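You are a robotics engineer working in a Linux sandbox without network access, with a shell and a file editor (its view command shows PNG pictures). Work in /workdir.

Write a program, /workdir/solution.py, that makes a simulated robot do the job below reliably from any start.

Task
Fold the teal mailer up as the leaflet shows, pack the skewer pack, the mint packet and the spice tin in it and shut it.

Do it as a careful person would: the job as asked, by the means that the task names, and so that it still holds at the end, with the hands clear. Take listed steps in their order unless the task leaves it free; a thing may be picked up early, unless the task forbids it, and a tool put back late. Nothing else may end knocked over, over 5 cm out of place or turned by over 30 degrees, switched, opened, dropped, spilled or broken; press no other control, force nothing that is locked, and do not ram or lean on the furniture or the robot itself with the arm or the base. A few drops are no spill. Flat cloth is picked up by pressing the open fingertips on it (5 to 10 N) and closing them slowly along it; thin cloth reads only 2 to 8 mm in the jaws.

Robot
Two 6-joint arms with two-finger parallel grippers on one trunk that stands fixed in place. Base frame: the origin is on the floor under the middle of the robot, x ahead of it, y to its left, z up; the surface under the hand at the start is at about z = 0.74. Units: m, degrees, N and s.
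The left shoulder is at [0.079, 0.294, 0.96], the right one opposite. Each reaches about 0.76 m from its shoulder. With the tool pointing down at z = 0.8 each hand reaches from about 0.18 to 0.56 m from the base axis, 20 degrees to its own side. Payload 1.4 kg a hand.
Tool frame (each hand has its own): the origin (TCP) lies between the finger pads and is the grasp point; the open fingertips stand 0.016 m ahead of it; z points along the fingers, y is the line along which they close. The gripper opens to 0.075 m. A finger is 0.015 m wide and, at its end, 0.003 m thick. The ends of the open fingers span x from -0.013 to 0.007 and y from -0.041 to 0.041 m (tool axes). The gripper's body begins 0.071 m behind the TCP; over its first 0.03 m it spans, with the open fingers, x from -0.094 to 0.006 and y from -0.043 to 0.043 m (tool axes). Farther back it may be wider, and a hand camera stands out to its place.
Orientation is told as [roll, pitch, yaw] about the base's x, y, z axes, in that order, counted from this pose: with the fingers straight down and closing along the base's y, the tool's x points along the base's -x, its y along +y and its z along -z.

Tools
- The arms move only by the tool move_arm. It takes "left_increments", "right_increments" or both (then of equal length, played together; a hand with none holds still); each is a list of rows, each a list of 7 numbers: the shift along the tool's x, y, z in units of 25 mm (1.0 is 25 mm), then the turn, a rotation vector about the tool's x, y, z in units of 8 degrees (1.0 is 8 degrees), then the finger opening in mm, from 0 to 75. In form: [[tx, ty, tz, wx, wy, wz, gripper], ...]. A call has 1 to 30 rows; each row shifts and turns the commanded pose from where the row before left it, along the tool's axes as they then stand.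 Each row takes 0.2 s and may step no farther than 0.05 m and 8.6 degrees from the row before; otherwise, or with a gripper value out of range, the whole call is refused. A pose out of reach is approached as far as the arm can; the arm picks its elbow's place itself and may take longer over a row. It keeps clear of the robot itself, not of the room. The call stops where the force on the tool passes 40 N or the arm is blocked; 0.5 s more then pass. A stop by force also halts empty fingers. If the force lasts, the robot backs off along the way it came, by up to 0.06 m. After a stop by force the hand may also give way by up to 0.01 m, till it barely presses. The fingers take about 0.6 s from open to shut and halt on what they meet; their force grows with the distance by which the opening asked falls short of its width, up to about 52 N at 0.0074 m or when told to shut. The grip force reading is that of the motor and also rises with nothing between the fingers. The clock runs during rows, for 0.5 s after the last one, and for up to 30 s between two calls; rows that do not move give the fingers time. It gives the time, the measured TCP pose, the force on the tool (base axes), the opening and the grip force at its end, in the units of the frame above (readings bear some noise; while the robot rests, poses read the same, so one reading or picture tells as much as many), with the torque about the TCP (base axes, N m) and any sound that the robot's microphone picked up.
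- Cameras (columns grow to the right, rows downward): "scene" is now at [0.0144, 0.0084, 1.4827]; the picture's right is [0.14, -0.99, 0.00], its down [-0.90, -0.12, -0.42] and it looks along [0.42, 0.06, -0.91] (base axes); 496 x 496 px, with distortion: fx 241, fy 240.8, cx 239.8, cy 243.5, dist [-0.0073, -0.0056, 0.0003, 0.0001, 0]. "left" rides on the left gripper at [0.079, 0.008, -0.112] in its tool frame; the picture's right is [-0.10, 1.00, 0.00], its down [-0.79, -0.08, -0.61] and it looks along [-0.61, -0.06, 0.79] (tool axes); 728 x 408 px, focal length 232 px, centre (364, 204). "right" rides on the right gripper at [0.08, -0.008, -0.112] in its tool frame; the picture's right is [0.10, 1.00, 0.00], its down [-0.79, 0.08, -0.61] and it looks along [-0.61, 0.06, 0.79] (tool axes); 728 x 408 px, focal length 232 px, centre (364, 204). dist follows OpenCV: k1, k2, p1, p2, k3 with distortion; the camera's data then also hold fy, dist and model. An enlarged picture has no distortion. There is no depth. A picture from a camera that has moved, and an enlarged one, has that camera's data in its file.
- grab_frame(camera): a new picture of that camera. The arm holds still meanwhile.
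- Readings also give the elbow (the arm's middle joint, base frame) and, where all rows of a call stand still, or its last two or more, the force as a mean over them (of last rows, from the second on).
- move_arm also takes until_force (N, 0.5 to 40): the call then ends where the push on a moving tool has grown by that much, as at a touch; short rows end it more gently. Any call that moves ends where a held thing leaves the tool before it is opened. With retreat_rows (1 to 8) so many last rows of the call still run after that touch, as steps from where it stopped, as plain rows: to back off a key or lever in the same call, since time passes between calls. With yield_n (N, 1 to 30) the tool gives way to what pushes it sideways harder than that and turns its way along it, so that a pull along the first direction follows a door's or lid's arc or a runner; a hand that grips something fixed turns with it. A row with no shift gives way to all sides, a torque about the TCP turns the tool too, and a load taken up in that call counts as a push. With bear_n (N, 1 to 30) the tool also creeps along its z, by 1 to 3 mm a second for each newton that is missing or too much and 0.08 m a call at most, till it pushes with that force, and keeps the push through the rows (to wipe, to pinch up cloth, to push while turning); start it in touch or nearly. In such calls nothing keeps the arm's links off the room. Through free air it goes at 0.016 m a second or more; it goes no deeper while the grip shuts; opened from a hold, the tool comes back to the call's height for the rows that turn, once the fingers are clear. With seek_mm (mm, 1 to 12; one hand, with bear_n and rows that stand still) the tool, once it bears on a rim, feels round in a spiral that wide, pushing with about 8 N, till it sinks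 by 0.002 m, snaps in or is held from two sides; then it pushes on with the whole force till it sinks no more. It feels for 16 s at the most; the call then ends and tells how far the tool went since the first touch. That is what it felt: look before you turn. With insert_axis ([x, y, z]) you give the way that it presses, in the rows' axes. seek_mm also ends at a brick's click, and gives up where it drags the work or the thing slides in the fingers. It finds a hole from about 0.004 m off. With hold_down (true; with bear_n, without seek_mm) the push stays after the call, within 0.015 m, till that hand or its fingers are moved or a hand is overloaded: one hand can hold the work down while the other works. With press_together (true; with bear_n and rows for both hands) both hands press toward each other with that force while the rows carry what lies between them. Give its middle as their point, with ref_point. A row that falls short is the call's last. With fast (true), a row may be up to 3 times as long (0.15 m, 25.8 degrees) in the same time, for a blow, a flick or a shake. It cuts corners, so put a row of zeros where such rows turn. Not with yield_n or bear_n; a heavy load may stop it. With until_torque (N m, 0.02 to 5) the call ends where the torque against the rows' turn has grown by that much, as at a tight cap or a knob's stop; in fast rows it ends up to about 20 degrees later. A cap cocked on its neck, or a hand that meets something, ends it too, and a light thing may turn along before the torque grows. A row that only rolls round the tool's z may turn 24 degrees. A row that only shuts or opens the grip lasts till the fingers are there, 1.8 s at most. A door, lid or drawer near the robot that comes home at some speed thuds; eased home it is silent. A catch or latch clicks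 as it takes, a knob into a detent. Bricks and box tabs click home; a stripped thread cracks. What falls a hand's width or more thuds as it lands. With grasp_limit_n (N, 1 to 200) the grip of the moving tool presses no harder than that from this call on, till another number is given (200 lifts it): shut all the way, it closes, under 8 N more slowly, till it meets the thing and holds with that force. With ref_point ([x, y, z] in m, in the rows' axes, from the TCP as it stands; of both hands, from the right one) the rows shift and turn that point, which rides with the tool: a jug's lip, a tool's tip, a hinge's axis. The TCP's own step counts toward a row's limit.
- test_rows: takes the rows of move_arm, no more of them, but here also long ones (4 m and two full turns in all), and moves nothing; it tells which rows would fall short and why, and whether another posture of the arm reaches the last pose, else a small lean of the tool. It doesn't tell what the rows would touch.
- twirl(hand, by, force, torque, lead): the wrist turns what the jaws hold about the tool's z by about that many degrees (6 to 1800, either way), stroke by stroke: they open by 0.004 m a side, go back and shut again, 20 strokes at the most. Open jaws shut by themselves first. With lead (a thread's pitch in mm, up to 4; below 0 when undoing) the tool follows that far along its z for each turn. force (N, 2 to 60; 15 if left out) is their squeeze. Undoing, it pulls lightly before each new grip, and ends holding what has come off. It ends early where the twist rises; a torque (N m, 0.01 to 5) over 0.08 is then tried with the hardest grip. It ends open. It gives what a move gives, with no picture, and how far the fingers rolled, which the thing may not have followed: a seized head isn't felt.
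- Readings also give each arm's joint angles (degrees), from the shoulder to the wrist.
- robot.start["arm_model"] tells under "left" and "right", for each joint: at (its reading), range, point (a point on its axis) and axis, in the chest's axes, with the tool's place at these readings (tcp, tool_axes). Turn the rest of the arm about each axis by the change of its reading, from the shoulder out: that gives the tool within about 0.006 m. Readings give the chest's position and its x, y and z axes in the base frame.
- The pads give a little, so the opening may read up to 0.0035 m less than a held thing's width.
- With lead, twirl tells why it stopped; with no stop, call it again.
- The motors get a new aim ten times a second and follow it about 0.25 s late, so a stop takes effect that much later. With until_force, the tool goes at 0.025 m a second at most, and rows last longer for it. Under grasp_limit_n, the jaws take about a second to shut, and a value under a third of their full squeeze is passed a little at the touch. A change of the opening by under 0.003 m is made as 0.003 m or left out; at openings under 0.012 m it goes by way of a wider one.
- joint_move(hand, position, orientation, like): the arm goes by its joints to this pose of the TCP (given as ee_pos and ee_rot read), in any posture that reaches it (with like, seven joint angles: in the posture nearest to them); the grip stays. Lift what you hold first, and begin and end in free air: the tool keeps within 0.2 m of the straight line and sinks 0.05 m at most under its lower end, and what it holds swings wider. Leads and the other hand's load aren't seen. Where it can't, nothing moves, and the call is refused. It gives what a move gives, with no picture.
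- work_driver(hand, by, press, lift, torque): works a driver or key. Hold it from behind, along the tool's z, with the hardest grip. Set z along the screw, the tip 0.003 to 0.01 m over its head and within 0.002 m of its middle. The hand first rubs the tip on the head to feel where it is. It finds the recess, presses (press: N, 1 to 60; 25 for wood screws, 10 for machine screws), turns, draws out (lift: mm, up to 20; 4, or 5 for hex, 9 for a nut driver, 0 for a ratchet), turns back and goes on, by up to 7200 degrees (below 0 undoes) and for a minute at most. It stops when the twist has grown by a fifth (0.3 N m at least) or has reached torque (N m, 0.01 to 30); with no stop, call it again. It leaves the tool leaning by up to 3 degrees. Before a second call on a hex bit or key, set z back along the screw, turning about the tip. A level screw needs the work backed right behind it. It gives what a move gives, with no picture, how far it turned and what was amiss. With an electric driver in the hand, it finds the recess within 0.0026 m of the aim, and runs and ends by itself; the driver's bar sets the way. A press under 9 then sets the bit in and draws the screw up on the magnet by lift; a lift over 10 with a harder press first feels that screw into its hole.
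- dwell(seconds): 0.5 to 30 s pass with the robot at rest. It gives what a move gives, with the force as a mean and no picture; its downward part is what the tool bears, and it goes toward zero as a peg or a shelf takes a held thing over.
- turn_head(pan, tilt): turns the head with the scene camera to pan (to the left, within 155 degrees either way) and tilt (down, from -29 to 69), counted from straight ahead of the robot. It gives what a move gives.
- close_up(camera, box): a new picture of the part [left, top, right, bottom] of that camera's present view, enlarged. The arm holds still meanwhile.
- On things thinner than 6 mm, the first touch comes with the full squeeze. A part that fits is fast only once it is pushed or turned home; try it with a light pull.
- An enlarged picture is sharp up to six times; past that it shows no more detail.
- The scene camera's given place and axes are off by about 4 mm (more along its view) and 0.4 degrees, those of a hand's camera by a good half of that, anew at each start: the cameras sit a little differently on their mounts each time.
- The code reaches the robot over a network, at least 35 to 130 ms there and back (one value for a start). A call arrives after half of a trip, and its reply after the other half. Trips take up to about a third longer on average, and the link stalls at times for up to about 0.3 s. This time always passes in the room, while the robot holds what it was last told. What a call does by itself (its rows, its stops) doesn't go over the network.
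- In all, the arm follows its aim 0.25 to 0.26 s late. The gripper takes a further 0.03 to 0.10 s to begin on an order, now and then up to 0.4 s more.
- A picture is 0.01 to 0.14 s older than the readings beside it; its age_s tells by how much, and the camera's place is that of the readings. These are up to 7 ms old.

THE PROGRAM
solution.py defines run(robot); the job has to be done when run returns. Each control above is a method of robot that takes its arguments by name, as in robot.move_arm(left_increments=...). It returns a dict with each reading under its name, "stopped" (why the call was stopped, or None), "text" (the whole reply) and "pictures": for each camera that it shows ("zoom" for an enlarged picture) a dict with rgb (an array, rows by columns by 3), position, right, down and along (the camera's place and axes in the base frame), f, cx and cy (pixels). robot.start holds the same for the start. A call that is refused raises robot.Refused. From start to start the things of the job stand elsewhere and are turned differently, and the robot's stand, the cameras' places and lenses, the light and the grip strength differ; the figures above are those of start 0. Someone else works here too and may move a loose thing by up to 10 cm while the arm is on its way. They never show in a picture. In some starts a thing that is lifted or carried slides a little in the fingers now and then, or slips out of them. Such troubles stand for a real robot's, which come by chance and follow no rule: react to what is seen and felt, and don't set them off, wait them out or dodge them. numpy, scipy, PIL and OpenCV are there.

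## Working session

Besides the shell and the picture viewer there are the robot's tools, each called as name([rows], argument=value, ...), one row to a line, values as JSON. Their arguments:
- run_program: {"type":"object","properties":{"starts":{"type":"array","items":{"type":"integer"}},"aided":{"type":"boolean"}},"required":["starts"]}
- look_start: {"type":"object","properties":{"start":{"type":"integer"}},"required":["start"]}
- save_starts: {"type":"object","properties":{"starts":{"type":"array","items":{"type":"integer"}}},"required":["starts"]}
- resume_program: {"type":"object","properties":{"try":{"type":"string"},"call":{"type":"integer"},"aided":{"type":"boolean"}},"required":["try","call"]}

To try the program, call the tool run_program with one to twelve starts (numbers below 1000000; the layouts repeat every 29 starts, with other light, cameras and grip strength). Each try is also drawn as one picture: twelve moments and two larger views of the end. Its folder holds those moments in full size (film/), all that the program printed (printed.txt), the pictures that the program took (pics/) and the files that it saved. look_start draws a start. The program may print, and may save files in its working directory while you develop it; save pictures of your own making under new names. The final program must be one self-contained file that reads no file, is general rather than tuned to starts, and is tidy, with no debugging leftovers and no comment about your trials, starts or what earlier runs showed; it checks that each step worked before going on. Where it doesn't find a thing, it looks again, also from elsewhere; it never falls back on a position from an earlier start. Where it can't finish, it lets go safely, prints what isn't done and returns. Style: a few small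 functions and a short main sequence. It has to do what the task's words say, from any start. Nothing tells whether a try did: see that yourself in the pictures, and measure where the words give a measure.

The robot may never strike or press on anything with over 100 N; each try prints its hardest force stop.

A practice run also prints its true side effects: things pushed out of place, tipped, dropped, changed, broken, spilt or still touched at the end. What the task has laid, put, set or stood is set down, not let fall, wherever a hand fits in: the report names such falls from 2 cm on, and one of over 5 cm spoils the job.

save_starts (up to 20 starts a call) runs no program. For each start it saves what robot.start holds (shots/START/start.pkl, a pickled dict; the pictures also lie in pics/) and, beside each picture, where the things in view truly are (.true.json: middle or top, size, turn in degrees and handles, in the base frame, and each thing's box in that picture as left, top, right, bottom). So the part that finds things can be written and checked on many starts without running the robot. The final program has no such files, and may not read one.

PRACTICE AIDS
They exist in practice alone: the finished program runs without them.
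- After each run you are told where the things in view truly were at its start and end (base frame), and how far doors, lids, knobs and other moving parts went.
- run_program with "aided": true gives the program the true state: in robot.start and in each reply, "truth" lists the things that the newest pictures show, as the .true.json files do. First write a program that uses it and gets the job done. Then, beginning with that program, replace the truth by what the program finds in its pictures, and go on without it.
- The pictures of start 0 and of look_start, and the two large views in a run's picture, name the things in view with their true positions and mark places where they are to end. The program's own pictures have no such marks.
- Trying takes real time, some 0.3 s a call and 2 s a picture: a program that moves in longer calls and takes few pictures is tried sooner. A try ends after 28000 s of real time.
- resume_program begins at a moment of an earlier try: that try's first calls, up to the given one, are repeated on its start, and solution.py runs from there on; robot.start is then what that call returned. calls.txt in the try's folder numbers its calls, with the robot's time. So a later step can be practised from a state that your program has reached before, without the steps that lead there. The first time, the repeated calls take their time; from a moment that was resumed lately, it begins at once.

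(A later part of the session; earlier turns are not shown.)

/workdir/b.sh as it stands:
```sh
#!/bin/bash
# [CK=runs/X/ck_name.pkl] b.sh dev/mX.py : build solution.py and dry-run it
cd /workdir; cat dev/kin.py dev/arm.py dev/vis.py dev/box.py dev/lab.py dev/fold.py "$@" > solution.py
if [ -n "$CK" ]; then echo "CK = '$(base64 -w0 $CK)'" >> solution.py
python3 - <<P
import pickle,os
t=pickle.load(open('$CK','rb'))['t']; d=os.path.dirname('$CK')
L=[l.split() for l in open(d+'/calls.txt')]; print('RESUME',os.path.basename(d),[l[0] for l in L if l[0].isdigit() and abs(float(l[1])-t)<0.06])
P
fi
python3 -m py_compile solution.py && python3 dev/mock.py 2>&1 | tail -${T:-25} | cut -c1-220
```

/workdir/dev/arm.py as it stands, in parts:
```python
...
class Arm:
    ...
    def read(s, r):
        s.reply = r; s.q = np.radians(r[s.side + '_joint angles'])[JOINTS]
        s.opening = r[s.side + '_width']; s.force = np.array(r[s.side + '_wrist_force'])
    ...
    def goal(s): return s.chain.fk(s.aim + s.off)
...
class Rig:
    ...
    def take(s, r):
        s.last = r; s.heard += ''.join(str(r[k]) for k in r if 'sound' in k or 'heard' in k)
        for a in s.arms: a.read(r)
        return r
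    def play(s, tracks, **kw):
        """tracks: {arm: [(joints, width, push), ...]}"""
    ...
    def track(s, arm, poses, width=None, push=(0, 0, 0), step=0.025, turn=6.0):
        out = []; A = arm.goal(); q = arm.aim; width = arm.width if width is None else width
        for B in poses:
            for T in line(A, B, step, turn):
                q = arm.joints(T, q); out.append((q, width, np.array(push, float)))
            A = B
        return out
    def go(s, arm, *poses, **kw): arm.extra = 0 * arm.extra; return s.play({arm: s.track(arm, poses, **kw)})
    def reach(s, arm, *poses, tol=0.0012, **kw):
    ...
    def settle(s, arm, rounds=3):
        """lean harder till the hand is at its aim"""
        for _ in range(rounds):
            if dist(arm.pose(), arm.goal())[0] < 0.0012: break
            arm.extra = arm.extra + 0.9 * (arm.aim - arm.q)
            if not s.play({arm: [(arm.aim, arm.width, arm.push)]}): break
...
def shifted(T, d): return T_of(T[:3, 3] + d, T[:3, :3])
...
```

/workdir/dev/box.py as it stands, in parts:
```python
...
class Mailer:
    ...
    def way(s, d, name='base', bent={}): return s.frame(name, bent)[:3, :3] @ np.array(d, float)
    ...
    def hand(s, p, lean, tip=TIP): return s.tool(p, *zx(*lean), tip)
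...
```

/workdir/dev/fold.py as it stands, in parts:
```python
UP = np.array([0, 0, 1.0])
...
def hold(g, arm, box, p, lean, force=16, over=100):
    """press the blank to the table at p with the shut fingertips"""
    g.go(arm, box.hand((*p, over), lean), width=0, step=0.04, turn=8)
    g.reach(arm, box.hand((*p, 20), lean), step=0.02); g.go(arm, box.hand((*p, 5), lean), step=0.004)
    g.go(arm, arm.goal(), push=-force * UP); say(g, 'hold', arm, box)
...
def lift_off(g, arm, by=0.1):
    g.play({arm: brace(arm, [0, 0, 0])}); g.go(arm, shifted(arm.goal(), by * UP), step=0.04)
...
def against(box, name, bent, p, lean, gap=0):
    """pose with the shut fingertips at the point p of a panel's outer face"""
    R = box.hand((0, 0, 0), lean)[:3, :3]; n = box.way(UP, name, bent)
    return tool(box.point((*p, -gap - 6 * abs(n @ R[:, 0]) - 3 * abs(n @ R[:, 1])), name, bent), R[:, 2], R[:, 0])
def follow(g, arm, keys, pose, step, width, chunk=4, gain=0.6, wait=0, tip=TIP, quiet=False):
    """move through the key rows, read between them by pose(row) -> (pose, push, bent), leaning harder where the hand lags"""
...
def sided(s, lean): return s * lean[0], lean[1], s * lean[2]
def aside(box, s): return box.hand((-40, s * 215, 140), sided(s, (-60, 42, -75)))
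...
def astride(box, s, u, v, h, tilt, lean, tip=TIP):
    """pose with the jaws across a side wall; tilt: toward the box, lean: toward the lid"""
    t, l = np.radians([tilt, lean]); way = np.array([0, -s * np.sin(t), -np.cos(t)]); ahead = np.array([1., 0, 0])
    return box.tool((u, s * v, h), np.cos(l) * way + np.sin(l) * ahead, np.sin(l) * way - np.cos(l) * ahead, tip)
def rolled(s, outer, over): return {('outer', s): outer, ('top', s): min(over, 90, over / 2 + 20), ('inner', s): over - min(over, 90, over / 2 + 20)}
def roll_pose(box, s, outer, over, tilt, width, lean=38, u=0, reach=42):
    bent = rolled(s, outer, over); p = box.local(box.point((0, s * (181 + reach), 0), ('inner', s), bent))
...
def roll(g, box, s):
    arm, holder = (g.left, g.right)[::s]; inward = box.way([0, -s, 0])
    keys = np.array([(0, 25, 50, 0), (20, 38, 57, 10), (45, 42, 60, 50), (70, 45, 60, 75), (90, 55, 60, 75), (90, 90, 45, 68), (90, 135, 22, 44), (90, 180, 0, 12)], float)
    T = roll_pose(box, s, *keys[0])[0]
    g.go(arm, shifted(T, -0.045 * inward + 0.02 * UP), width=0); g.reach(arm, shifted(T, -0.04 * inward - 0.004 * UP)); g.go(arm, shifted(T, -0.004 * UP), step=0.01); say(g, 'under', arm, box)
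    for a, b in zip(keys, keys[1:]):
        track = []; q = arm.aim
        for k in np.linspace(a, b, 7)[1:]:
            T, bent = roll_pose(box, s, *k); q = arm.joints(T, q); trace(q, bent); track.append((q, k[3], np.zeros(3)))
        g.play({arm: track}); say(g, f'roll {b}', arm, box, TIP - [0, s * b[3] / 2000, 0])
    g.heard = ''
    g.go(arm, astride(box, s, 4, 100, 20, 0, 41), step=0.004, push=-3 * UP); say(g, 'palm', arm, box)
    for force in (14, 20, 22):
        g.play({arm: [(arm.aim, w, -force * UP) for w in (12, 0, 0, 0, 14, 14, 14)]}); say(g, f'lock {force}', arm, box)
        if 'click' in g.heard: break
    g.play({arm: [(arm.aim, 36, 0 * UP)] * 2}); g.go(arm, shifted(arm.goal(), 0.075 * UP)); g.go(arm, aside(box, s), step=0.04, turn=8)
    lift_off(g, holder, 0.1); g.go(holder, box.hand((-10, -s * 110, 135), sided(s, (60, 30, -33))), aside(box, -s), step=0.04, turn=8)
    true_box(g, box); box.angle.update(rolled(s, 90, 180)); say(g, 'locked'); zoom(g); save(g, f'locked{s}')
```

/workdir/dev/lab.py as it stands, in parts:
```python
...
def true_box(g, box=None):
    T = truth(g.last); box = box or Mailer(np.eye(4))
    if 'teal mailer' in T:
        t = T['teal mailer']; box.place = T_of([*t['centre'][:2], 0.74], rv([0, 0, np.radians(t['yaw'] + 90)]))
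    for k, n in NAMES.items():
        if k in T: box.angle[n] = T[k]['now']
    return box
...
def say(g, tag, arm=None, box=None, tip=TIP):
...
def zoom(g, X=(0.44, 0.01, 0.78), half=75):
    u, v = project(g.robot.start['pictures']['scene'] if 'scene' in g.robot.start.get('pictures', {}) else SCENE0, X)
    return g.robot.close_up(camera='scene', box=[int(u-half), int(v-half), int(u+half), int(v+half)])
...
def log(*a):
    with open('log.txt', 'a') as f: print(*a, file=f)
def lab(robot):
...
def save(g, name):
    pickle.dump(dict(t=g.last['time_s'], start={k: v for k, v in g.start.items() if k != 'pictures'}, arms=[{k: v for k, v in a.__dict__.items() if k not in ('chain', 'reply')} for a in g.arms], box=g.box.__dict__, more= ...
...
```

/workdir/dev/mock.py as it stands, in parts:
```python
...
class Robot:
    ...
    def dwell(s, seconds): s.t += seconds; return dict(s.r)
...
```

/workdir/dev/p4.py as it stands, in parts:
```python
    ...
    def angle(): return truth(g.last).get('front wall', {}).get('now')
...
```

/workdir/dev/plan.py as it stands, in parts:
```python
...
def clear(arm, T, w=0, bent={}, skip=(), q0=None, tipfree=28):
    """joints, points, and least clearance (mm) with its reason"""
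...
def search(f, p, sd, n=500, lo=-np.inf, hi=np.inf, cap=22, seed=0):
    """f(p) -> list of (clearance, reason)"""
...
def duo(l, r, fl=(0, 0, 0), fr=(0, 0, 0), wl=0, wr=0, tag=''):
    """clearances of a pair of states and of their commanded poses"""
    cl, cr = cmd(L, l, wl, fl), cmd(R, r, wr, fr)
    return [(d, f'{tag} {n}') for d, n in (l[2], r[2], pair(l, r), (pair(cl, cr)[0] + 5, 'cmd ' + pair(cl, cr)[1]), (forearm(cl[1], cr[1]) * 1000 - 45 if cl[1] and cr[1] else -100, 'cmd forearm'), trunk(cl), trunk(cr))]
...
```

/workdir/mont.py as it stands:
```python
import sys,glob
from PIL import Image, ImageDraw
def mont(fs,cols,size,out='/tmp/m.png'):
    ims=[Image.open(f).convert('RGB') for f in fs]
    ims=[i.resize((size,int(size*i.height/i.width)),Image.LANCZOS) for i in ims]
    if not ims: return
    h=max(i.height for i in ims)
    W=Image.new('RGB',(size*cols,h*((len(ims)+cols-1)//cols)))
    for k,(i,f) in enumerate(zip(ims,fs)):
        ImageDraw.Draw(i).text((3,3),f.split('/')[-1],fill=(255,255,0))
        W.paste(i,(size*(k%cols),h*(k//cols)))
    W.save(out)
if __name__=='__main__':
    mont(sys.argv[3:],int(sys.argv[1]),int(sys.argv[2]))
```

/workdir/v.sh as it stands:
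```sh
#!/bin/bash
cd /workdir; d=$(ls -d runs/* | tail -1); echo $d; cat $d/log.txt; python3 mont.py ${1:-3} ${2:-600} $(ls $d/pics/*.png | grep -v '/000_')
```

View /workdir/runs/056_start0/film.png

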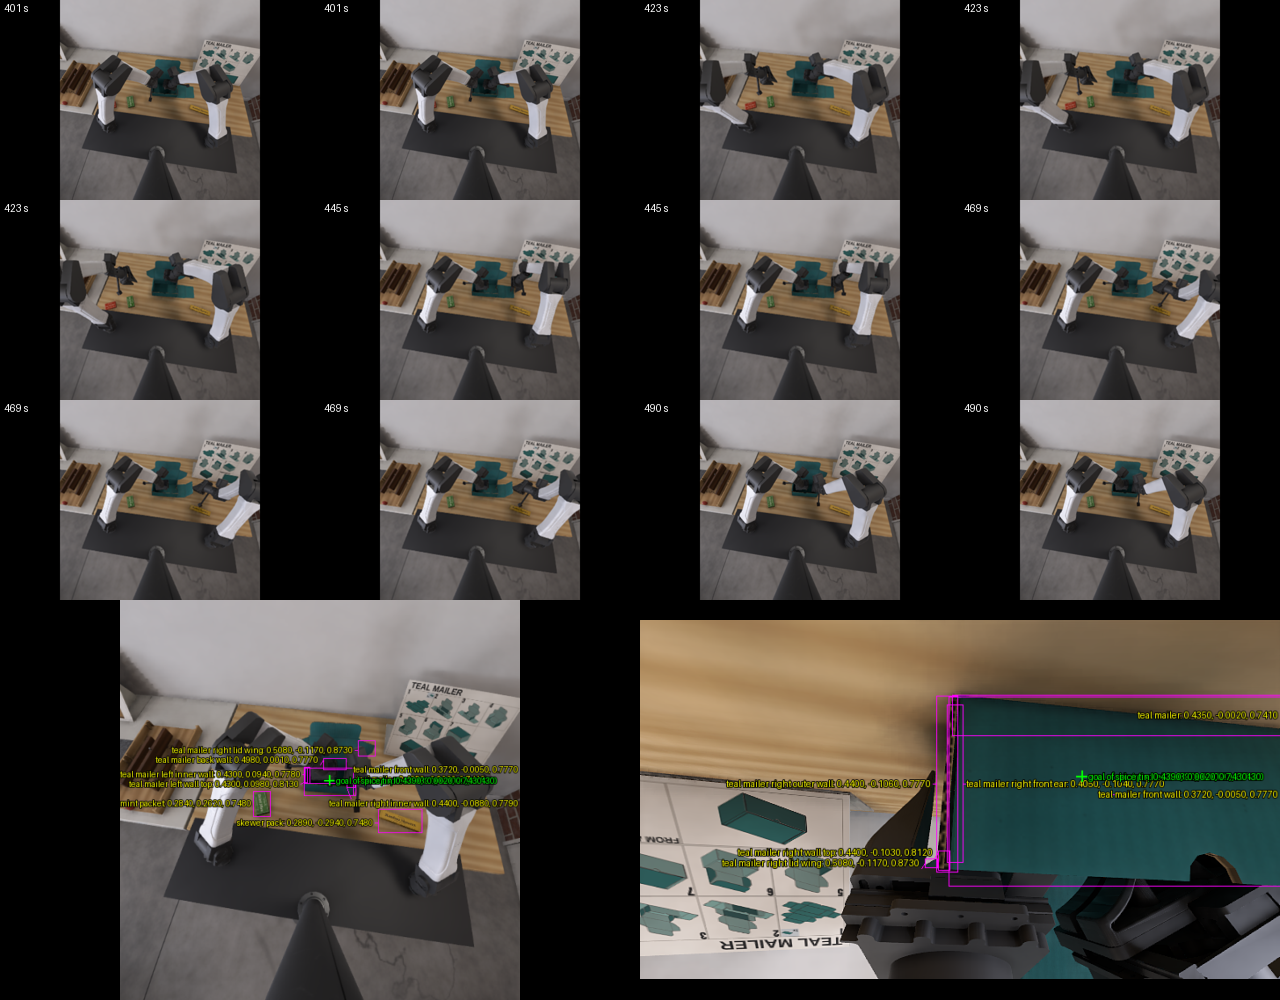

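```bash
cd /workdir
python3 - <<'E'
import re
s=open('dev/fold.py').read()
s=s.replace("""def rolled(s, outer, over): return {('outer', s): outer, ('top', s): min(over, 90, over / 2 + 20), ('inner', s): over - min(over, 90, over / 2 + 20)}""",
"""def rolled(s, outer, over):
    top = min(0.82 * over, 90); return {('outer', s): outer, ('top', s): top, ('inner', s): over - top}""")
s=s.replace("(90, 55, 60, 75), (90, 90, 45, 68), (90, 135, 22, 44), (90, 180, 0, 12)]","(90, 55, 58, 75), (90, 90, 37, 63), (90, 135, 7, 40), (90, 160, -13, 32), (90, 170, -13, 24), (90, 180, -13, 16), (90, 180, -4, 9)]")
s=s.replace("g.go(arm, astride(box, s, 4, 100, 20, 0, 41), step=0.004, push=-3 * UP); say(g, 'palm', arm, box)","save(g, f'rolled{s}'); g.go(arm, astride(box, s, 4, 100, 20, 0, 41), step=0.004, push=-3 * UP, width=14); say(g, 'palm', arm, box)")
s=s.replace("g.play({arm: [(arm.aim, 36, 0 * UP)] * 2});","g.play({arm: [(arm.aim, 14, -f * UP) for f in (14, 7, 0)] + [(arm.aim, 36, 0 * UP)] * 2});")
open('dev/fold.py','w').write(s)
E
cat > dev/m1.py <<'E'
def run(robot):
    g, L, R, box = lab(robot)
    roll(g, box, -1)
E
CK=runs/056_start0/ck_raised-1.pkl ./b.sh dev/m1.py
```

```text
RESUME 056_start0 ['324']
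roll:462<run:473 hit rO 0 right finger [90, 90, 78]
roll:462<run:473 arms 1 l3-l3 [90, 90, 70]
roll:462<run:473 FOREARM CMD 39  [90, 90, 70]
roll:462<run:473 hit rT 0 right finger [90, 90, 90]
roll:462<run:473 hit rFE 1 right finger [90, 90, 90]
roll:462<run:473 hit rI 4 right finger [90, 90, 90]
roll:464<run:473 hit rFE 4 right finger 
roll:466<run:473 hit rFE 0 right finger 
mock ok 42 s
```

resume_program(try="056_start0", call=324, aided=true)

```text
start 0: the program ran to its end; ended at 502 s after 26 calls; force stops 0; side effects: none; picture: runs/057_start0/film.png
truly, at the start (base frame, m): teal mailer middle [0.424, 0.016, 0.741], turned -90.0 degrees; skewer pack middle [0.3, -0.295, 0.748], turned -112.0 degrees; teal mailer inside top [0.428, 0.016, 0.743], turned -90.0 degrees; mint packet middle [0.284, 0.262, 0.748], turned -157.0 degrees; spice tin middle [0.228, 0.411, 0.748], turned -64.0 degrees; teal mailer left front ear middle [0.329, 0.144, 0.741], turned to -0.0 degrees (shut 90.0, open 0.0); teal mailer front wall middle [0.327, 0.017, 0.741], turned to 0.0 degrees (shut 90.0, open 0.0); teal mailer right front ear middle [0.327, -0.111, 0.741], turned to -0.0 degrees (shut 90.0, open 0.0); teal mailer left wall top middle [0.425, 0.194, 0.741], turned to 0.0 degrees (shut 90.0, open 0.0); teal mailer left inner wall middle [0.425, 0.232, 0.741], turned to 0.0 degrees (shut 90.0, open 0.0); teal mailer left outer wall middle [0.425, 0.155, 0.741], turned to 0.0 degrees (shut 90.0, open 0.0); teal mailer right outer wall middle [0.423, -0.123, 0.741], turned to 0.0 degrees (shut 90.0, open 0.0); teal mailer right wall top middle [0.423, -0.162, 0.741], turned to 0.0 degrees (shut 90.0, open 0.0); teal mailer left back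 ear middle [0.52, 0.143, 0.741], turned to 0.0 degrees (shut 90.0, open 0.0); teal mailer right inner wall middle [0.422, -0.2, 0.741], turned to 0.0 degrees (shut 90.0, open 0.0); teal mailer right back ear middle [0.519, -0.112, 0.741], turned to 0.0 degrees (shut 90.0, open 0.0)
truly, at the end (base frame, m): teal mailer middle [0.436, -0.001, 0.741], turned -87.0 degrees; skewer pack middle [0.289, -0.294, 0.748], turned -104.0 degrees; teal mailer inside top [0.44, -0.001, 0.743], turned -87.0 degrees; mint packet middle [0.284, 0.262, 0.748], turned -157.0 degrees; spice tin middle [0.228, 0.411, 0.748], turned -64.0 degrees; teal mailer left lid wing middle [0.487, 0.12, 0.873], turned to 12.4 degrees (shut 90.0, open 0.0); teal mailer right lid wing middle [0.506, -0.116, 0.873], turned to 0.1 degrees (shut 90.0, open 0.0); teal mailer left wall top middle [0.43, 0.099, 0.813], turned to 85.0 degrees (shut 90.0, open 0.0); teal mailer right wall top middle [0.441, -0.101, 0.813], turned to 89.8 degrees (shut 90.0, open 0.0); teal mailer right front ear middle [0.407, -0.103, 0.776], turned to 89.5 degrees (shut 90.0, open 0.0); teal mailer left front ear middle [0.396, 0.097, 0.776], turned to 89.5 degrees (shut 90.0, open 0.0); teal mailer right outer wall middle [0.442, -0.105, 0.777], turned to 89.6 degrees (shut 90.0, open 0.0); teal mailer left outer wall middle [0.43, 0.102, 0.777], turned to 89.6 degrees (shut 90.0, open 0.0); teal mailer left inner wall middle [0.43, 0.095, 0.778], turned to 94.4 degrees (shut 90.0, open 0.0); teal mailer right inner wall middle [0.441, -0.098, 0.778], turned to 89.7 degrees (shut 90.0, open 0.0); teal mailer left back ear middle [0.464, 0.101, 0.776], turned to 89.5 degrees (shut 90.0, open 0.0)
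truly, parts that move: teal mailer left front ear turns from 90 (shut) to 0 (open) degrees: -0 at the start, -0 to 89.5 on the way, 89.5 at the end; teal mailer front wall turns from 90 (shut) to 0 (open) degrees: 0 at the start, 0 to 89.3 on the way, 89.3 at the end; teal mailer right front ear turns from 90 (shut) to 0 (open) degrees: -0 at the start, -0 to 92.6 on the way, 89.5 at the end; teal mailer left wall top turns from 90 (shut) to 0 (open) degrees: 0 at the start, 0 to 85.6 on the way, 85 at the end; teal mailer left inner wall turns from 90 (shut) to 0 (open) degrees: 0 at the start, 0 to 94.4 on the way, 94.4 at the end; teal mailer left outer wall turns from 90 (shut) to 0 (open) degrees: 0 at the start, 0 to 89.6 on the way, 89.6 at the end; teal mailer right outer wall turns from 90 (shut) to 0 (open) degrees: 0 at the start, 0 to 90.4 on the way, 89.6 at the end; teal mailer right wall top turns from 90 (shut) to 0 (open) degrees: 0 at the start, -0.1 to 99.4 on the way, 89.8 at the end
```

```bash
cd /workdir && ./v.sh 3 600
```

```text
runs/057_start0
467 under front=88 back=88 lFE=90 lO=90 lT=86 lI=94 rFE=90 rT=25 rI=5 x=434 y=-2 yaw=3 | p3,-225,17 e3,-5,1 r-1,-1,0 F5,-4,-5 
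469 roll [20. 38. 57. 10.] rBE=96 rO=14 rT=35 rI=9 | p3,-204,64 e3,-6,-2 r-1,0,-1 F4,-2,-6 w9.2 
471 roll [45. 42. 60. 50.] rO=36 rT=42 rI=12 | p3,-164,99 e3,-6,-1 r-1,0,-1 F2,-3,3 
473 roll [70. 45. 60. 75.] rO=65 rT=41 | p2,-111,117 e2,-3,3 r0,-1,0 F1,-4,6 w74.6 
474 roll [90. 55. 58. 75.] rO=90 rT=40 rI=11 | p3,-67,110 e3,-2,8 r0,-2,0 F-5,-4,6 
476 roll [90. 90. 37. 63.] rT=67 rI=15 | p7,-57,86 e7,-3,10 r1,-2,-1 F-2,-3,-2 
478 roll [ 90. 135.   7.  40.] rBE=95 rT=99 rI=26 | p9,-66,54 e9,-1,10 r1,-2,-1 F-5,-6,3 
480 roll [ 90. 160. -13.  32.] rBE=93 rI=52 | p10,-78,44 e10,2,11 r2,-2,-1 F-6,-8,3 
482 roll [ 90. 170. -13.  24.] rBE=92 rI=61 | p10,-86,45 e10,2,13 r1,-2,-1 F-1,1,10 w25.7 
484 roll [ 90. 180. -13.  16.] rFE=93 rBE=93 rT=74 rI=96 x=436 | p13,-92,47 e13,2,16 r2,-2,-1 F1,2,8 w18.7 
486 roll [ 90. 180.  -4.   9.] rFE=90 rBE=90 rT=71 rI=109 | p13,-98,48 e13,-3,18 r0,-3,-1 F2,2,5 w10.3 
488 palm rT=72 | p13,-102,29 e9,-2,9 r0,-2,0 F-2,0,11 w8.6 
SOUND 490.2 click, click
490 lock 14 front=89 back=89 lT=85 rT=90 rI=90 | p3,-100,16 e-1,0,-4 r0,1,1 F2,0,16 w13.4 ['click, click']
502 locked lW=12 |  
```

```bash
cd /workdir
cat dev/plan.py dev/geo.py dev/p5.py; sed -n 1,87p dev/mock.py
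```

```text
"""offline pose design: exec after solution.py"""
import sys, pickle, runpy, os, numpy as np
os.chdir('/tmp')
globals().update({k: v for k, v in runpy.run_path('/workdir/solution.py').items() if not k.startswith('__')})
exec(open('/workdir/dev/geo.py').read())
START = pickle.load(open('/workdir/shots/0/start.pkl', 'rb'))
L, R = Arm(START, 'left'), Arm(START, 'right')
for a in (L, R): a.off = np.radians([0, -2.5, 4, -4, 0, 0])
box = Mailer(T_of([0.42, 0, 0.74], np.eye(3)))
HULL = {}
for n, (_, _, _, poly) in PANELS.items():
    P = cv2.convexHull(np.array(poly, 'f4'))[:, 0].astype(float); E = np.roll(P, -1, 0) - P; N = np.c_[E[:, 1], -E[:, 0]] / np.linalg.norm(E, axis=1)[:, None]
    if ((P.mean(0) - P[0]) @ N[0]) > 0: N = -N
    HULL[n] = (N, (N * P).sum(1))
def clear(arm, T, w=0, bent={}, skip=(), q0=None, tipfree=28):
    """joints, points, and least clearance (mm) with its reason"""
    try: q = arm.joints(T, q0)
    except Unreachable: return None, None, (-100, 'reach')
    P = arm_pts(arm.chain, q + arm.off, w, arm.sign); out = [(30 - 4 * arm.turned, 'leaned'), (np.degrees(q[2] + arm.off[2]) - 28, 'stretched')]
    parts = dict(P); parts['finger'] = P['finger'].reshape(2, len(FINGER), 3)[:, FINGER[:, 2] < 16 - tipfree].reshape(-1, 3); parts.pop('l1')
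    X = np.vstack(list(parts.values())); K = np.concatenate([[k] * len(v) for k, v in parts.items()]); bonus = np.where(K == 'finger', 8, 0)
    d = (X[:, 2] - 0.743) * 1000 + bonus; out.append((d.min(), 'table ' + K[d.argmin()]))
    d = np.maximum(X[:, 0] - 0.15, X[:, 2] - 0.92) * 1000; out.append((d.min(), 'trunk ' + K[d.argmin()]))
    for n, (N, c) in HULL.items():
        if n in skip: continue
        F = box.frame(n, bent)
        if F[2, 2] > 0.9999 and F[2, 3] < 0.7405: continue
        Y = (X - F[:3, 3]) @ F[:3, :3] * 1000
        d = np.hypot(np.maximum((Y[:, :2] @ N.T - c).max(1), 0), Y[:, 2] - 1.5) - 5 + bonus; out.append((d.min(), short(n) + ' ' + K[d.argmin()]))
    return q, P, min(out)
def pair(a, b):
    if a[1] is None or b[1] is None: return (-100, 'reach')
    d, i, j = gap(a[1], b[1]); return (d * 1000 - 10, f'arms {i}-{j}')
def cmd(arm, c, w, push):
    if c[0] is None: return c
    return c[0], arm_pts(arm.chain, c[0] + arm.chain.fk(c[0], True)[1][:3].T @ np.array(push, float) / STIFF, w, arm.sign), c[2]
def trunk(c):
    if c[1] is None: return (-100, 'reach')
    X = np.vstack([v for k, v in c[1].items() if k != 'l1']); return (np.maximum(X[:, 0] - 0.15, X[:, 2] - 0.92).min() * 1000 - 8, 'cmd trunk')
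def search(f, p, sd, n=500, lo=-np.inf, hi=np.inf, cap=22, seed=0):
    """f(p) -> list of (clearance, reason)"""
    rng = np.random.default_rng(seed); p0 = np.array(p, float); sd = np.array(sd, float)
    def score(p):
        o = f(p); v = np.minimum([x[0] for x in o], cap); return v.min() + 0.2 * v.mean() - 0.15 * (((p - p0) / np.maximum(sd, 1e-9)) ** 2).sum(), o
    best = p0; sb, ob = score(best)
    for i in range(n):
        c = np.clip(best + sd * rng.normal(size=len(sd)) * (rng.random(len(sd)) < 0.5) * rng.choice([1, .4, .15]), lo, hi); s, o = score(c)
        if s > sb: best, sb, ob = c, s, o
    print(np.round(best).tolist(), [(round(a), b) for a, b in sorted(ob)[:5]])
    return best
def draw(states, bent={}, out='/tmp/m.png'):
    img = np.full((500, 1500, 3), 255, 'u1')
    views = [lambda X: np.c_[250 - X[:, 1] * 650, 540 - X[:, 0] * 650], lambda X: np.c_[480 + X[:, 0] * 650, 480 - (X[:, 2] - .74) * 650], lambda X: np.c_[1250 - X[:, 1] * 650, 480 - (X[:, 2] - .74) * 650]]
    for v in views:
        for s, col in zip(states, ((200, 0, 0), (0, 0, 200))):
            for x, y in v(np.vstack(list(s[1].values()))).astype(int): cv2.circle(img, (x, y), 1, col)
        for n, (_, _, _, poly) in PANELS.items(): cv2.polylines(img, [v(np.array([box.point((*p, 1.5), n, bent) for p in poly])).astype('i4')], True, (0, 140, 0), 2)
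    cv2.imwrite(out, img)
def duo(l, r, fl=(0, 0, 0), fr=(0, 0, 0), wl=0, wr=0, tag=''):
    """clearances of a pair of states and of their commanded poses"""
    cl, cr = cmd(L, l, wl, fl), cmd(R, r, wr, fr)
    return [(d, f'{tag} {n}') for d, n in (l[2], r[2], pair(l, r), (pair(cl, cr)[0] + 5, 'cmd ' + pair(cl, cr)[1]), (forearm(cl[1], cr[1]) * 1000 - 45 if cl[1] and cr[1] else -100, 'cmd forearm'), trunk(cl), trunk(cr))]
def plus(c, by): return c[0], c[1], (c[2][0] + by, c[2][1])
"""offline surface points of arm and hand"""
from scipy.spatial import cKDTree
def _boxpts(lo, hi, n=12):
    g = [np.linspace(a, b, max(2, int(abs(b - a) / n) + 2)) for a, b in zip(lo, hi)]
    P = np.stack(np.meshgrid(*g, indexing='ij'), -1).reshape(-1, 3)
    return P[((P == lo) | (P == hi)).any(1)]
def _cyl(a, b, r, n=12):
    a, b = np.array(a, float), np.array(b, float); d = (b - a) / np.linalg.norm(b - a); e = np.cross(d, [.3, .5, .8]); e /= np.linalg.norm(e); f = np.cross(d, e)
    t = np.linspace(0, 1, int(np.linalg.norm(b - a) / n) + 2); w = np.linspace(0, 2 * np.pi, max(5, int(6.3 * r / n)), endpoint=False)
    ring = np.outer(np.cos(w), e) + np.outer(np.sin(w), f)
    return np.vstack([a + (b - a) * k + r * ring for k in t] + [a + r / 2 * ring, b + r / 2 * ring])
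_Z = np.arange(16, -56, -3.); _X = np.interp(-_Z, [-16, 0, 20, 32, 44], [-6, -22, -43, -58, -94]); _Y = np.interp(-_Z, [-16, 0, 20, 42, 55], [3, 7, 14, 25, 27])
FINGER = np.array([(x, y, z) for z, x0, y0 in zip(_Z, _X, _Y) for x in np.linspace(x0, 6, max(3, int((6 - x0) / 7))) for y in (0, y0)])
BODY = np.vstack([_boxpts([-94, -45, -85], [6, 45, -56]), _cyl([-44, 0, -85], [-44, 0, -196], 29), _boxpts([-92, -15, -105], [-72, 15, -85])])
def hand_pts(w, sign=1):
    cam = np.vstack([_cyl([-15, 0, -125], [80, 8 * sign, -125], 6), _boxpts([78, 8 * sign - 13, -133], [104, 8 * sign + 13, -106])])
    return {'finger': np.vstack([FINGER + [0, w / 2, 0], FINGER * [1, -1, 1] - [0, w / 2, 0]]) / 1000, 'body': BODY / 1000, 'cam': cam / 1000}
LINKS = {1: _cyl([80, 0, 960], [80, 0, 1224], 42, 20), 2: np.vstack([_cyl([80, 0, 1224], [20, 0, 1280], 38, 20), _cyl([20, 0, 1280], [20, 0, 1469], 32, 15), _cyl([20, -35, 1469], [20, 35, 1469], 32)]),
         3: np.vstack([_cyl([20, 0, 1469], [-45, 0, 1500], 25), _cyl([-19, 0, 1543], [-80, 0, 1543], 30)])}
def arm_pts(ch, q, w, sign):
    out = {}; T = ch.fk(q)
    for k, P in hand_pts(w, sign).items(): out[k] = P @ T[:3, :3].T + T[:3, 3]
    for j, P in LINKS.items():
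        D = ch.fk(np.r_[q[:j + 1], np.zeros(5 - j)]) @ np.linalg.inv(ch.fk(np.zeros(6)))
        out[f'l{j}'] = (P / 1000 + [0, 0.3 * sign, 0]) @ D[:3, :3].T + D[:3, 3]
    return out
def gap(A, B):
    ka = np.concatenate([[k] * len(v) for k, v in A.items()]); kb = np.concatenate([[k] * len(v) for k, v in B.items()])
    d, i = cKDTree(np.vstack(list(A.values()))).query(np.vstack(list(B.values())), distance_upper_bound=0.15); j = d.argmin()
    return (d[j], ka[i[j]], kb[j]) if np.isfinite(d[j]) else (0.15, '', '')
def forearm(A, B): return min(gap({'l2': A['l2']}, B)[0], gap({'l2': B['l2']}, A)[0])
exec(open('/workdir/dev/plan.py').read())
box.angle.update({'front':84,'back':85,('wing',1):13,('wing',-1):13,('front ear',-1):90,('back ear',-1):90,('front ear',1):90,('back ear',1):90})
box.angle.update(rolled(-1,90,180))
K=[(45,8,60,75),(70,10,60,75),(90,20,60,75),(90,60,60,75),(90,90,45,68),(90,135,22,44),(90,180,0,12)]
for lean,u in ((25,-10),(32,-5),(38,0),(30,-15)):
  S=[]
  for o,ov,t,w in K:
    T,b=roll_pose(box,1,o,ov,t,w,lean,u); c=clear(L,T,w,b,(('inner',1),('outer',1),('top',1),('front ear',1),('back ear',1))); S.append((c,w,b)); print(round(c[2][0]),c[2][1],end=' | ')
  print(np.degrees(c[0]).round())
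lean,u=32,-8
S=[]
for o,ov,t,w in K:
    T,b=roll_pose(box,1,o,ov,t,w,lean,u); c=clear(L,T,w,b,(('inner',1),('outer',1),('top',1),('front ear',1),('back ear',1))); S.append((c,w,b))
def f(p):
    h=clear(R, box.hand((p[0],p[1],5),p[2:]), 0, rolled(1,90,75), ('base',))
    out=[]
    for c,w,b in S[3:]: out+=duo((c[0],c[1],(99,'')),h,(0,0,0),(0,0,-16),w,0)
    return out
for p0 in ((12,-45,60,22,-33),(5,-55,20,15,-10),(0,-50,90,10,-60)):
  search(f,p0,(8,12,20,8,20),n=200)
"""dry run of solution.py on an ideal robot: python3 dev/mock.py [start]"""
import sys, json, pickle, runpy, numpy as np, os
os.chdir('/tmp')
ns = runpy.run_path('/workdir/solution.py'); globals().update({k: v for k, v in ns.items() if not k.startswith('__')})
n = int(sys.argv[1]) if len(sys.argv) > 1 else 0
exec(open('/workdir/dev/geo.py').read())
_play = Rig.play; worst = {}
def _check(g, state, bent={}):
    P = {a: arm_pts(a.chain, q + a.off, w, a.sign) for a, (q, w, f) in state.items()}
    C = {a: arm_pts(a.chain, q + a.chain.fk(q, True)[1][:3].T @ f / STIFF + np.where(a.lean > 0, BAND[0], -BAND[1]) * a.lean, w, a.sign) for a, (q, w, f) in state.items()}
    f = sys._getframe(2)
    while f.f_code.co_name in ('go', 'reach', 'play', 'both', '<listcomp>', '<lambda>', 'settle', 'follow'): f = f.f_back
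    key = f'{f.f_code.co_name}:{f.f_lineno}<{f.f_back.f_code.co_name}:{f.f_back.f_lineno}'
    def note(kind, d, lim, what):
        if d < lim and d < worst.get((key, kind), (9,))[0]: worst[key, kind] = (d, what + ' ' + str([round(v) for v in bent.values()] or ''))
    d, a, b = gap(*P.values()); note('arms', d, 0.02, f'{a}-{b}')
    d, a, b = gap(*C.values()); note('ARMS CMD', d, 0.012, f'{a}-{b}')
    note('FOREARM CMD', forearm(*C.values()), 0.045, '')
    for a, parts in C.items():
        X = np.vstack([v for k, v in parts.items() if k != 'l1']); note('TRUNK CMD', np.maximum(X[:, 0] - 0.15, X[:, 2] - 0.92).min(), 0.015, a.side)
    for a, parts in P.items():
        for k, X in parts.items():
            if k == 'finger': X = X.reshape(2, len(FINGER), 3)[:, FINGER[:, 2] < -25].reshape(-1, 3)
            if k != 'l1': note('table', X[:, 2].min() - 0.74, 0.008, a.side + ' ' + k)
            box = getattr(g, 'box', None)
            if box is not None and k in ('body', 'cam', 'l3', 'l2', 'finger'):
                for nme, (_, _, _, poly) in PANELS.items():
                    F = box.frame(nme, bent); Y = (X - F[:3, 3]) @ F[:3, :3] * 1000; Y = Y[abs(Y[:, 2] - 1.5) < 7]
                    for y in Y:
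                        if cv2.pointPolygonTest(np.array(poly, 'f4'), (float(y[0]), float(y[1])), False) > 0: note('hit ' + short(nme), abs(y[2] - 1.5) / 1000, 0.005, a.side + ' ' + k)
def play(g, tracks, **kw):
    n = max(map(len, tracks.values()))
    for i in sorted({*range(0, n, 2), n - 1}):
        st = {a: tracks[a][min(i, len(tracks[a]) - 1)] if a in tracks else (a.aim, a.width, a.push) for a in g.arms}
        bent = {}
        for q, _, _ in st.values(): bent.update(TRACE.get(q.tobytes(), {}))
        _check(g, st, bent)
    return _play(g, tracks, **kw)
Rig.play = play
_joints = Arm.joints
def joints(a, T, q=None):
    q = _joints(a, T, q); f = sys._getframe(1)
    while f.f_code.co_name in ('go', 'reach', 'track', 'both', '<listcomp>', '<lambda>'): f = f.f_back
    key = (f'{f.f_code.co_name}:{f.f_lineno}<{f.f_back.f_code.co_name}:{f.f_back.f_lineno}', 'leaned')
    if a.turned > 3 and a.turned / 1000 > worst.get(key, (0,))[0]: worst[key] = (a.turned / 1000, a.side + str(np.degrees(q).round()))
    return q
Arm.joints = joints
Rig.touch = lambda g, arm, tip=TIP, **k: g.go(arm, shifted(arm.goal(), [0, 0, 0.742 - (arm.goal()[:3, :3] @ tip + arm.goal()[:3, 3])[2]]))
class Robot:
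    Refused = RuntimeError
    def __init__(s):
        s.start = pickle.load(open(f'/workdir/shots/{n}/start.pkl', 'rb')); T = {}
        for c in ('scene', 'left', 'right'):
            for t in json.load(open(f'/workdir/shots/{n}/pics/000_{c}.true.json'))['things']: T[t['name']] = t
        s.start['truth'] = [t for t in T.values() if 'mailer ' not in t['name']]; s.r = dict(s.start); s.t = 0
        s.ch = {h: Chain(s.start, h) for h in ('left', 'right')}
        s.q = {h: np.radians(s.start[h + '_joint angles'])[JOINTS] for h in s.ch}
        s.cmd = {h: read_pose(s.start, h) for h in s.ch}; s.qc = dict(s.q)
        if CK:
            ck = pickle.loads(__import__('base64').b64decode(CK)); s.start['truth'] = s.r['truth'] = []
            for d in ck['arms']: h = d['side']; s.q[h] = d['aim']; s.qc[h] = d['sent']; s.cmd[h] = d['cmd']; s.ch[h] = Chain(ck['start'], h)
    def move_arm(s, **kw):
        for h in s.ch:
            for r in kw.get(h + '_increments', []):
                assert np.linalg.norm(r[:3]) <= 2 and np.linalg.norm(r[3:6]) <= 8.6 / 8 and 0 <= r[6] <= 75
                s.cmd[h] = s.cmd[h] @ T_of(np.array(r[:3]) * .025, rv(np.radians(np.array(r[3:6]) * 8)))
                s.qc[h], e, _ = s.ch[h].ik(s.cmd[h], s.qc[h])
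                if e > 2e-3: print('MOCK short', h, s.cmd[h][:3, 3], e)
                s.q[h] = np.clip(s.q[h], s.qc[h] - BAND[0], s.qc[h] - BAND[1]); s.r[h + '_width'] = r[6] / 1000
            F = s.ch[h].fk(s.q[h]); s.r[h + '_ee_pos'] = list(F[:3, 3]); s.r[h + '_ee_rot'] = list(to_rpy(F[:3, :3]))
            s.r[h + '_joint angles'] = list(np.insert(np.degrees(s.q[h]), 2, 0))
        s.t += 0.6 + 0.2 * max(len(kw.get(h + '_increments', [])) for h in s.ch); s.r['time_s'] = round(s.t, 1)
        return dict(s.r)
    def joint_move(s, hand, position, orientation, like):
        s.cmd[hand] = T_of(position, rpy(orientation)); s.qc[hand], e, _ = s.ch[hand].ik(s.cmd[hand], np.radians(like)[JOINTS]); assert e < 1e-3
        return s.move_arm(**{hand + '_increments': [[0] * 6 + [s.r[hand + '_width'] * 1000]]})
    def dwell(s, seconds): s.t += seconds; return dict(s.r)
    def test_rows(s, **kw): return {}
    def turn_head(s, **kw): return dict(s.r)
    def grab_frame(s, camera): return {'pictures': {camera: s.start['pictures'][camera]}}
    def close_up(s, camera, box): return {'pictures': {'zoom': s.start['pictures'][camera]}}
if os.path.exists('log.txt'): os.remove('log.txt')
r = Robot()
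try: run(r)
finally:
    for (k, kind), (d, what) in worst.items(): print(k, kind, round(d * 1000), what)
print('mock ok', round(r.t), 's')
```

```bash
cd /workdir && cat >> dev/fold.py <<'E'
def wing(g, box, s, most=160):
    arm, holder = (g.left, g.right)[::s]; name = ('wing', s)
    g.play({a: g.track(a, [aside(box, a.sign)], 0, step=0.04, turn=8) for a in g.arms})
    lean = sided(s, (35, 32, -15))
    g.go(holder, box.hand((-80, -s * 100, 150), lean), step=0.04, turn=8)
    hold(g, holder, box, (-2, -s * 35), lean, over=105); true_box(g, box)
    keys = [(-10, -80, 62, -90, 22), (-10, -80, 62, -90, 0), (90, -68, 60, -100, 0), (130, -55, 58, -110, 0), (most, -45, 60, -110, 0)]
    def push(a, az, tilt, roll, gap, out=0): return against(box, name, {name: a}, (178, s * (135 + out)), sided(s, (az, tilt, roll)), gap), np.zeros(3), {name: a}
    T = push(*keys[0], 45)[0]
    g.go(arm, shifted(T, 0.02 * UP), step=0.04, turn=8); g.reach(arm, push(*keys[0])[0]); say(g, 'before', arm, box)
    follow(g, arm, keys, push, [9, 6, 6, 6, 8], 0, chunk=7, gain=0); g.settle(arm); say(g, 'in', arm, box); zoom(g)
    g.take(g.robot.dwell(seconds=6)); say(g, 'held', arm, box)
    follow(g, arm, [keys[4], keys[3], keys[2], (75, *keys[2][1:4], 20)], push, [12, 8, 8, 8, 10], 0, chunk=30, gain=0); box.angle[name] = 88
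    g.go(arm, shifted(arm.goal(), box.way([0, s * 0.05, 0.02]))); say(g, 'free'); zoom(g)
    lift_off(g, holder, 0.1); g.go(holder, box.hand((-80, -s * 100, 150), lean), step=0.04, turn=8); true_box(g, box); save(g, f'wing{s}')
E
cat > dev/m1.py <<'E'
def run(robot):
    g, L, R, box = lab(robot); box.angle.update(rolled(-1, 90, 180)); log(box.angle)
    wing(g, box, 1); wing(g, box, -1)
E
CK=runs/057_start0/ck_locked-1.pkl ./b.sh dev/m1.py
```

```text
RESUME 057_start0 ['349']
hold:297<wing:476 hit front 0 right body 
hold:298<wing:476 hit front 0 right body 
wing:480<run:488 hit front 0 right body 
wing:481<run:488 hit front 0 right body [-10]
wing:483<run:488 hit front 0 right body [150]
wing:484<run:488 hit front 0 right body 
lift_off:301<wing:485 hit front 0 right body 
mock ok 69 s
```

```bash
cd /workdir && cat > dev/p6.py <<'E'
exec(open('/workdir/dev/plan.py').read())
box.angle.update({'front':89,'back':89,('front ear',-1):90,('back ear',-1):90,('front ear',1):90,('back ear',1):90,('wing',-1):92})
box.angle.update(rolled(-1,90,180)); box.angle.update(rolled(1,90,180))
W=('wing',1)
keys = [(-10, -80, 62, -90), (45,-74,61,-95),(90, -68, 60, -100), (130, -55, 58, -110), (165, -45, 60, -110)]
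S=[clear(L, against(box,W,{W:a},(178,135),l),0,{W:a}) for a,*l in keys]
print([c[2] for c in S])
def f(p):
    h=clear(R, box.hand((p[0],p[1],5),p[2:]), 0, {}, ('base',))
    out=[]
    for c in S[2:]: out+=duo((c[0],c[1],(99,'')),h,(0,0,0),(0,0,-12),0,0)
    return out
for p0 in ((-10,-35,10,25,0),(0,-30,40,22,-20),(-20,-40,0,20,0)):
  search(f,p0,(8,12,20,8,20),n=200)
E
python3 dev/p6.py
```

```text
[(np.float64(6.074575068021403), 'lW finger'), (np.float64(15.684900515017528), 'lW finger'), (np.float64(25.104613741107112), 'lW finger'), (np.float64(25.422710739740694), 'lW finger'), (np.float64(12.730763058477661), 'lW finger')]
[-11.0, -34.0, 11.0, 23.0, 5.0] [(5, ' rW body'), (5, ' rW body'), (5, ' rW body'), (5, ' cmd forearm'), (22, ' arms finger-body')]
[-4.0, -37.0, 40.0, 25.0, -13.0] [(-2, ' front body'), (-2, ' front body'), (-2, ' front body'), (17, ' cmd forearm'), (29, ' arms finger-finger')]
[-18.0, -38.0, 8.0, 20.0, 1.0] [(3, ' tuck l3'), (3, ' tuck l3'), (3, ' tuck l3'), (4, ' cmd forearm'), (24, ' arms finger-body')]
```

```bash
cd /workdir && python3 - <<'E'
s=open('dev/fold.py').read()
s=s.replace("lean = sided(s, (35, 32, -15))","lean = sided(s, (11, 23, 5))").replace("(-80, -s * 100, 150), lean","(-70, -s * 60, 130), lean").replace("hold(g, holder, box, (-2, -s * 35), lean, over=105)","hold(g, holder, box, (-11, -s * 30), lean, 12, over=105)")
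open('dev/fold.py','w').write(s)
E
CK=runs/057_start0/ck_locked-1.pkl ./b.sh dev/m1.py
```

```text
RESUME 057_start0 ['349']
mock ok 65 s
```

resume_program(try="057_start0", call=349, aided=true)

```text
start 0: the program ran to its end; ended at 580 s after 57 calls; force stops 0; side effects: none; picture: runs/058_start0/film.png
truly, at the start (base frame, m): teal mailer middle [0.424, 0.016, 0.741], turned -90.0 degrees; skewer pack middle [0.3, -0.295, 0.748], turned -112.0 degrees; teal mailer inside top [0.428, 0.016, 0.743], turned -90.0 degrees; mint packet middle [0.284, 0.262, 0.748], turned -157.0 degrees; spice tin middle [0.228, 0.411, 0.748], turned -64.0 degrees; teal mailer left front ear middle [0.329, 0.144, 0.741], turned to -0.0 degrees (shut 90.0, open 0.0); teal mailer front wall middle [0.327, 0.017, 0.741], turned to 0.0 degrees (shut 90.0, open 0.0); teal mailer right front ear middle [0.327, -0.111, 0.741], turned to -0.0 degrees (shut 90.0, open 0.0); teal mailer left wall top middle [0.425, 0.194, 0.741], turned to 0.0 degrees (shut 90.0, open 0.0); teal mailer left inner wall middle [0.425, 0.232, 0.741], turned to 0.0 degrees (shut 90.0, open 0.0); teal mailer left outer wall middle [0.425, 0.155, 0.741], turned to 0.0 degrees (shut 90.0, open 0.0); teal mailer right outer wall middle [0.423, -0.123, 0.741], turned to 0.0 degrees (shut 90.0, open 0.0); teal mailer right wall top middle [0.423, -0.162, 0.741], turned to 0.0 degrees (shut 90.0, open 0.0); teal mailer left back ear middle [0.52, 0.143, 0.741], turned to 0.0 degrees (shut 90.0, open 0.0); teal mailer right inner wall middle [0.422, -0.2, 0.741], turned to 0.0 degrees (shut 90.0, open 0.0); teal mailer right back ear middle [0.519, -0.112, 0.741], turned to 0.0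 degrees (shut 90.0, open 0.0)
truly, at the end (base frame, m): teal mailer middle [0.438, 0.015, 0.741], turned -82.0 degrees; skewer pack middle [0.289, -0.294, 0.748], turned -104.0 degrees; teal mailer inside top [0.442, 0.016, 0.743], turned -82.0 degrees; mint packet middle [0.284, 0.262, 0.748], turned -157.0 degrees; spice tin middle [0.228, 0.411, 0.748], turned -64.0 degrees; teal mailer right lid wing middle [0.496, -0.092, 0.872], turned to 34.2 degrees (shut 90.0, open 0.0); teal mailer left lid wing middle [0.457, 0.109, 0.872], turned to 93.4 degrees (shut 90.0, open 0.0); teal mailer left wall top middle [0.424, 0.115, 0.813], turned to 84.8 degrees (shut 90.0, open 0.0); teal mailer front wall middle [0.377, 0.007, 0.777], turned to 89.5 degrees (shut 90.0, open 0.0); teal mailer right wall top middle [0.452, -0.084, 0.813], turned to 89.7 degrees (shut 90.0, open 0.0); teal mailer left front ear middle [0.391, 0.11, 0.776], turned to 89.6 degrees (shut 90.0, open 0.0); teal mailer lid middle [0.496, 0.023, 0.872], turned to 1.2 degrees (shut 90.0, open 0.0); teal mailer left inner wall middle [0.425, 0.111, 0.778], turned to 94.6 degrees (shut 90.0, open 0.0); teal mailer tuck flap middle [0.493, 0.023, 0.964], turned to -1.3 degrees (shut 90.0, open 0.0); teal mailer left outer wall middle [0.424, 0.118, 0.777], turned to 89.6 degrees (shut 90.0, open 0.0); teal mailer right outer wall middle [0.452, -0.087, 0.777], turned to 89.6 degrees (shut 90.0, open 0.0)
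truly, parts that move: teal mailer left front ear turns from 90 (shut) to 0 (open) degrees: -0 at the start, -0 to 89.6 on the way, 89.6 at the end; teal mailer front wall turns from 90 (shut) to 0 (open) degrees: 0 at the start, 0 to 89.5 on the way, 89.5 at the end; teal mailer right front ear turns from 90 (shut) to 0 (open) degrees: -0 at the start, -0 to 92.6 on the way, 89.5 at the end; teal mailer left wall top turns from 90 (shut) to 0 (open) degrees: 0 at the start, 0 to 85.6 on the way, 84.8 at the end; teal mailer left inner wall turns from 90 (shut) to 0 (open) degrees: 0 at the start, 0 to 94.6 on the way, 94.6 at the end; teal mailer left outer wall turns from 90 (shut) to 0 (open) degrees: 0 at the start, 0 to 89.6 on the way, 89.6 at the end; teal mailer right outer wall turns from 90 (shut) to 0 (open) degrees: 0 at the start, 0 to 90.4 on the way, 89.6 at the end; teal mailer right wall top turns from 90 (shut) to 0 (open) degrees: 0 at the start, 0 to 99.4 on the way, 89.7 at the end
```

```bash
cd /workdir && ./v.sh 2 600
```

```text
runs/058_start0
{'base': 0.0, 'front': 87.6, 'back': 87.6, 'lid': -1.0, 'tuck': -0.0, ('front ear', 1): 89.5, ('back ear', 1): 89.5, ('wing', 1): 12.4, ('outer', 1): 89.6, ('top', 1): 85.0, ('inner', 1): 94.4, ('front ear', -1): 89.5, ('back ear', -1): 89.5, ('wing', -1): 0.1, ('outer', -1): 90, ('top', -1): 90, ('inner', -1): 90}
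511 hold front=89 back=89 lBE=90 lO=90 lT=85 lI=94 lW=12 rFE=90 rBE=90 rO=90 rT=90 rI=90 x=436 yaw=3 | p-10,-31,6 e1,-1,1 r0,0,0 F-2,-1,16 
517 before  | p101,129,118 e1,-1,1 r0,0,0 F-8,-2,2 
519 go back=90 lW=17 | p55,134,120 e2,-1,1 r0,-1,0 F10,2,-3 
521 go back=91 lid=2 lW=51 | p33,113,121 e12,10,2 r1,-2,2 F8,3,-5 
523 go back=90 lid=-1 lW=133 | p27,65,113 e-5,4,-6 r1,1,-1 F1,3,5 
524 go back=89 lW=151 | p38,56,110 e-6,3,-8 r1,2,-1 F0,2,4 
527 in back=88 lW=157 | p43,53,115 e-2,1,-4 r0,0,0 F-4,3,2 
533 held lW=158 | p43,53,116 e-1,1,-3 r0,0,0 F-4,3,1 
536 go back=89 lW=94 | p32,128,118 e3,0,-1 r0,0,1 F-7,-2,2 
537 free  |  
552 hold  | p-10,29,8 e1,-1,3 r0,0,0 F1,-1,16 
556 before  | p100,-129,116 e-1,1,0 r0,0,0 F2,0,-4 
558 go back=90 rW=8 | p61,-136,119 e7,-1,0 r-1,-2,0 F9,-2,-4 
560 go back=91 lI=95 rW=32 | p41,-115,128 e19,-11,9 r-1,-4,-2 F10,-4,-2 
562 go front=90 lid=6 rW=50 x=438 yaw=5 | p59,-88,126 e26,-26,7 r-2,-3,-5 F2,-9,6 
563 go lid=5 rW=61 x=442 y=4 yaw=7 | p71,-82,126 e25,-29,8 r-1,-2,-6 F3,-8,6 
566 in lid=9 rW=62 x=440 y=16 yaw=9 | p65,-64,125 e19,-11,6 r-1,-3,-5 F11,-14,4 
573 held lFE=90 | p64,-64,125 e19,-11,6 r-1,-3,-5 F10,-14,3 
575 go rW=34 x=438 yaw=8 | p29,-130,118 e-1,-2,-2 r0,0,-1 F-8,2,2 
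577 free  |  
```

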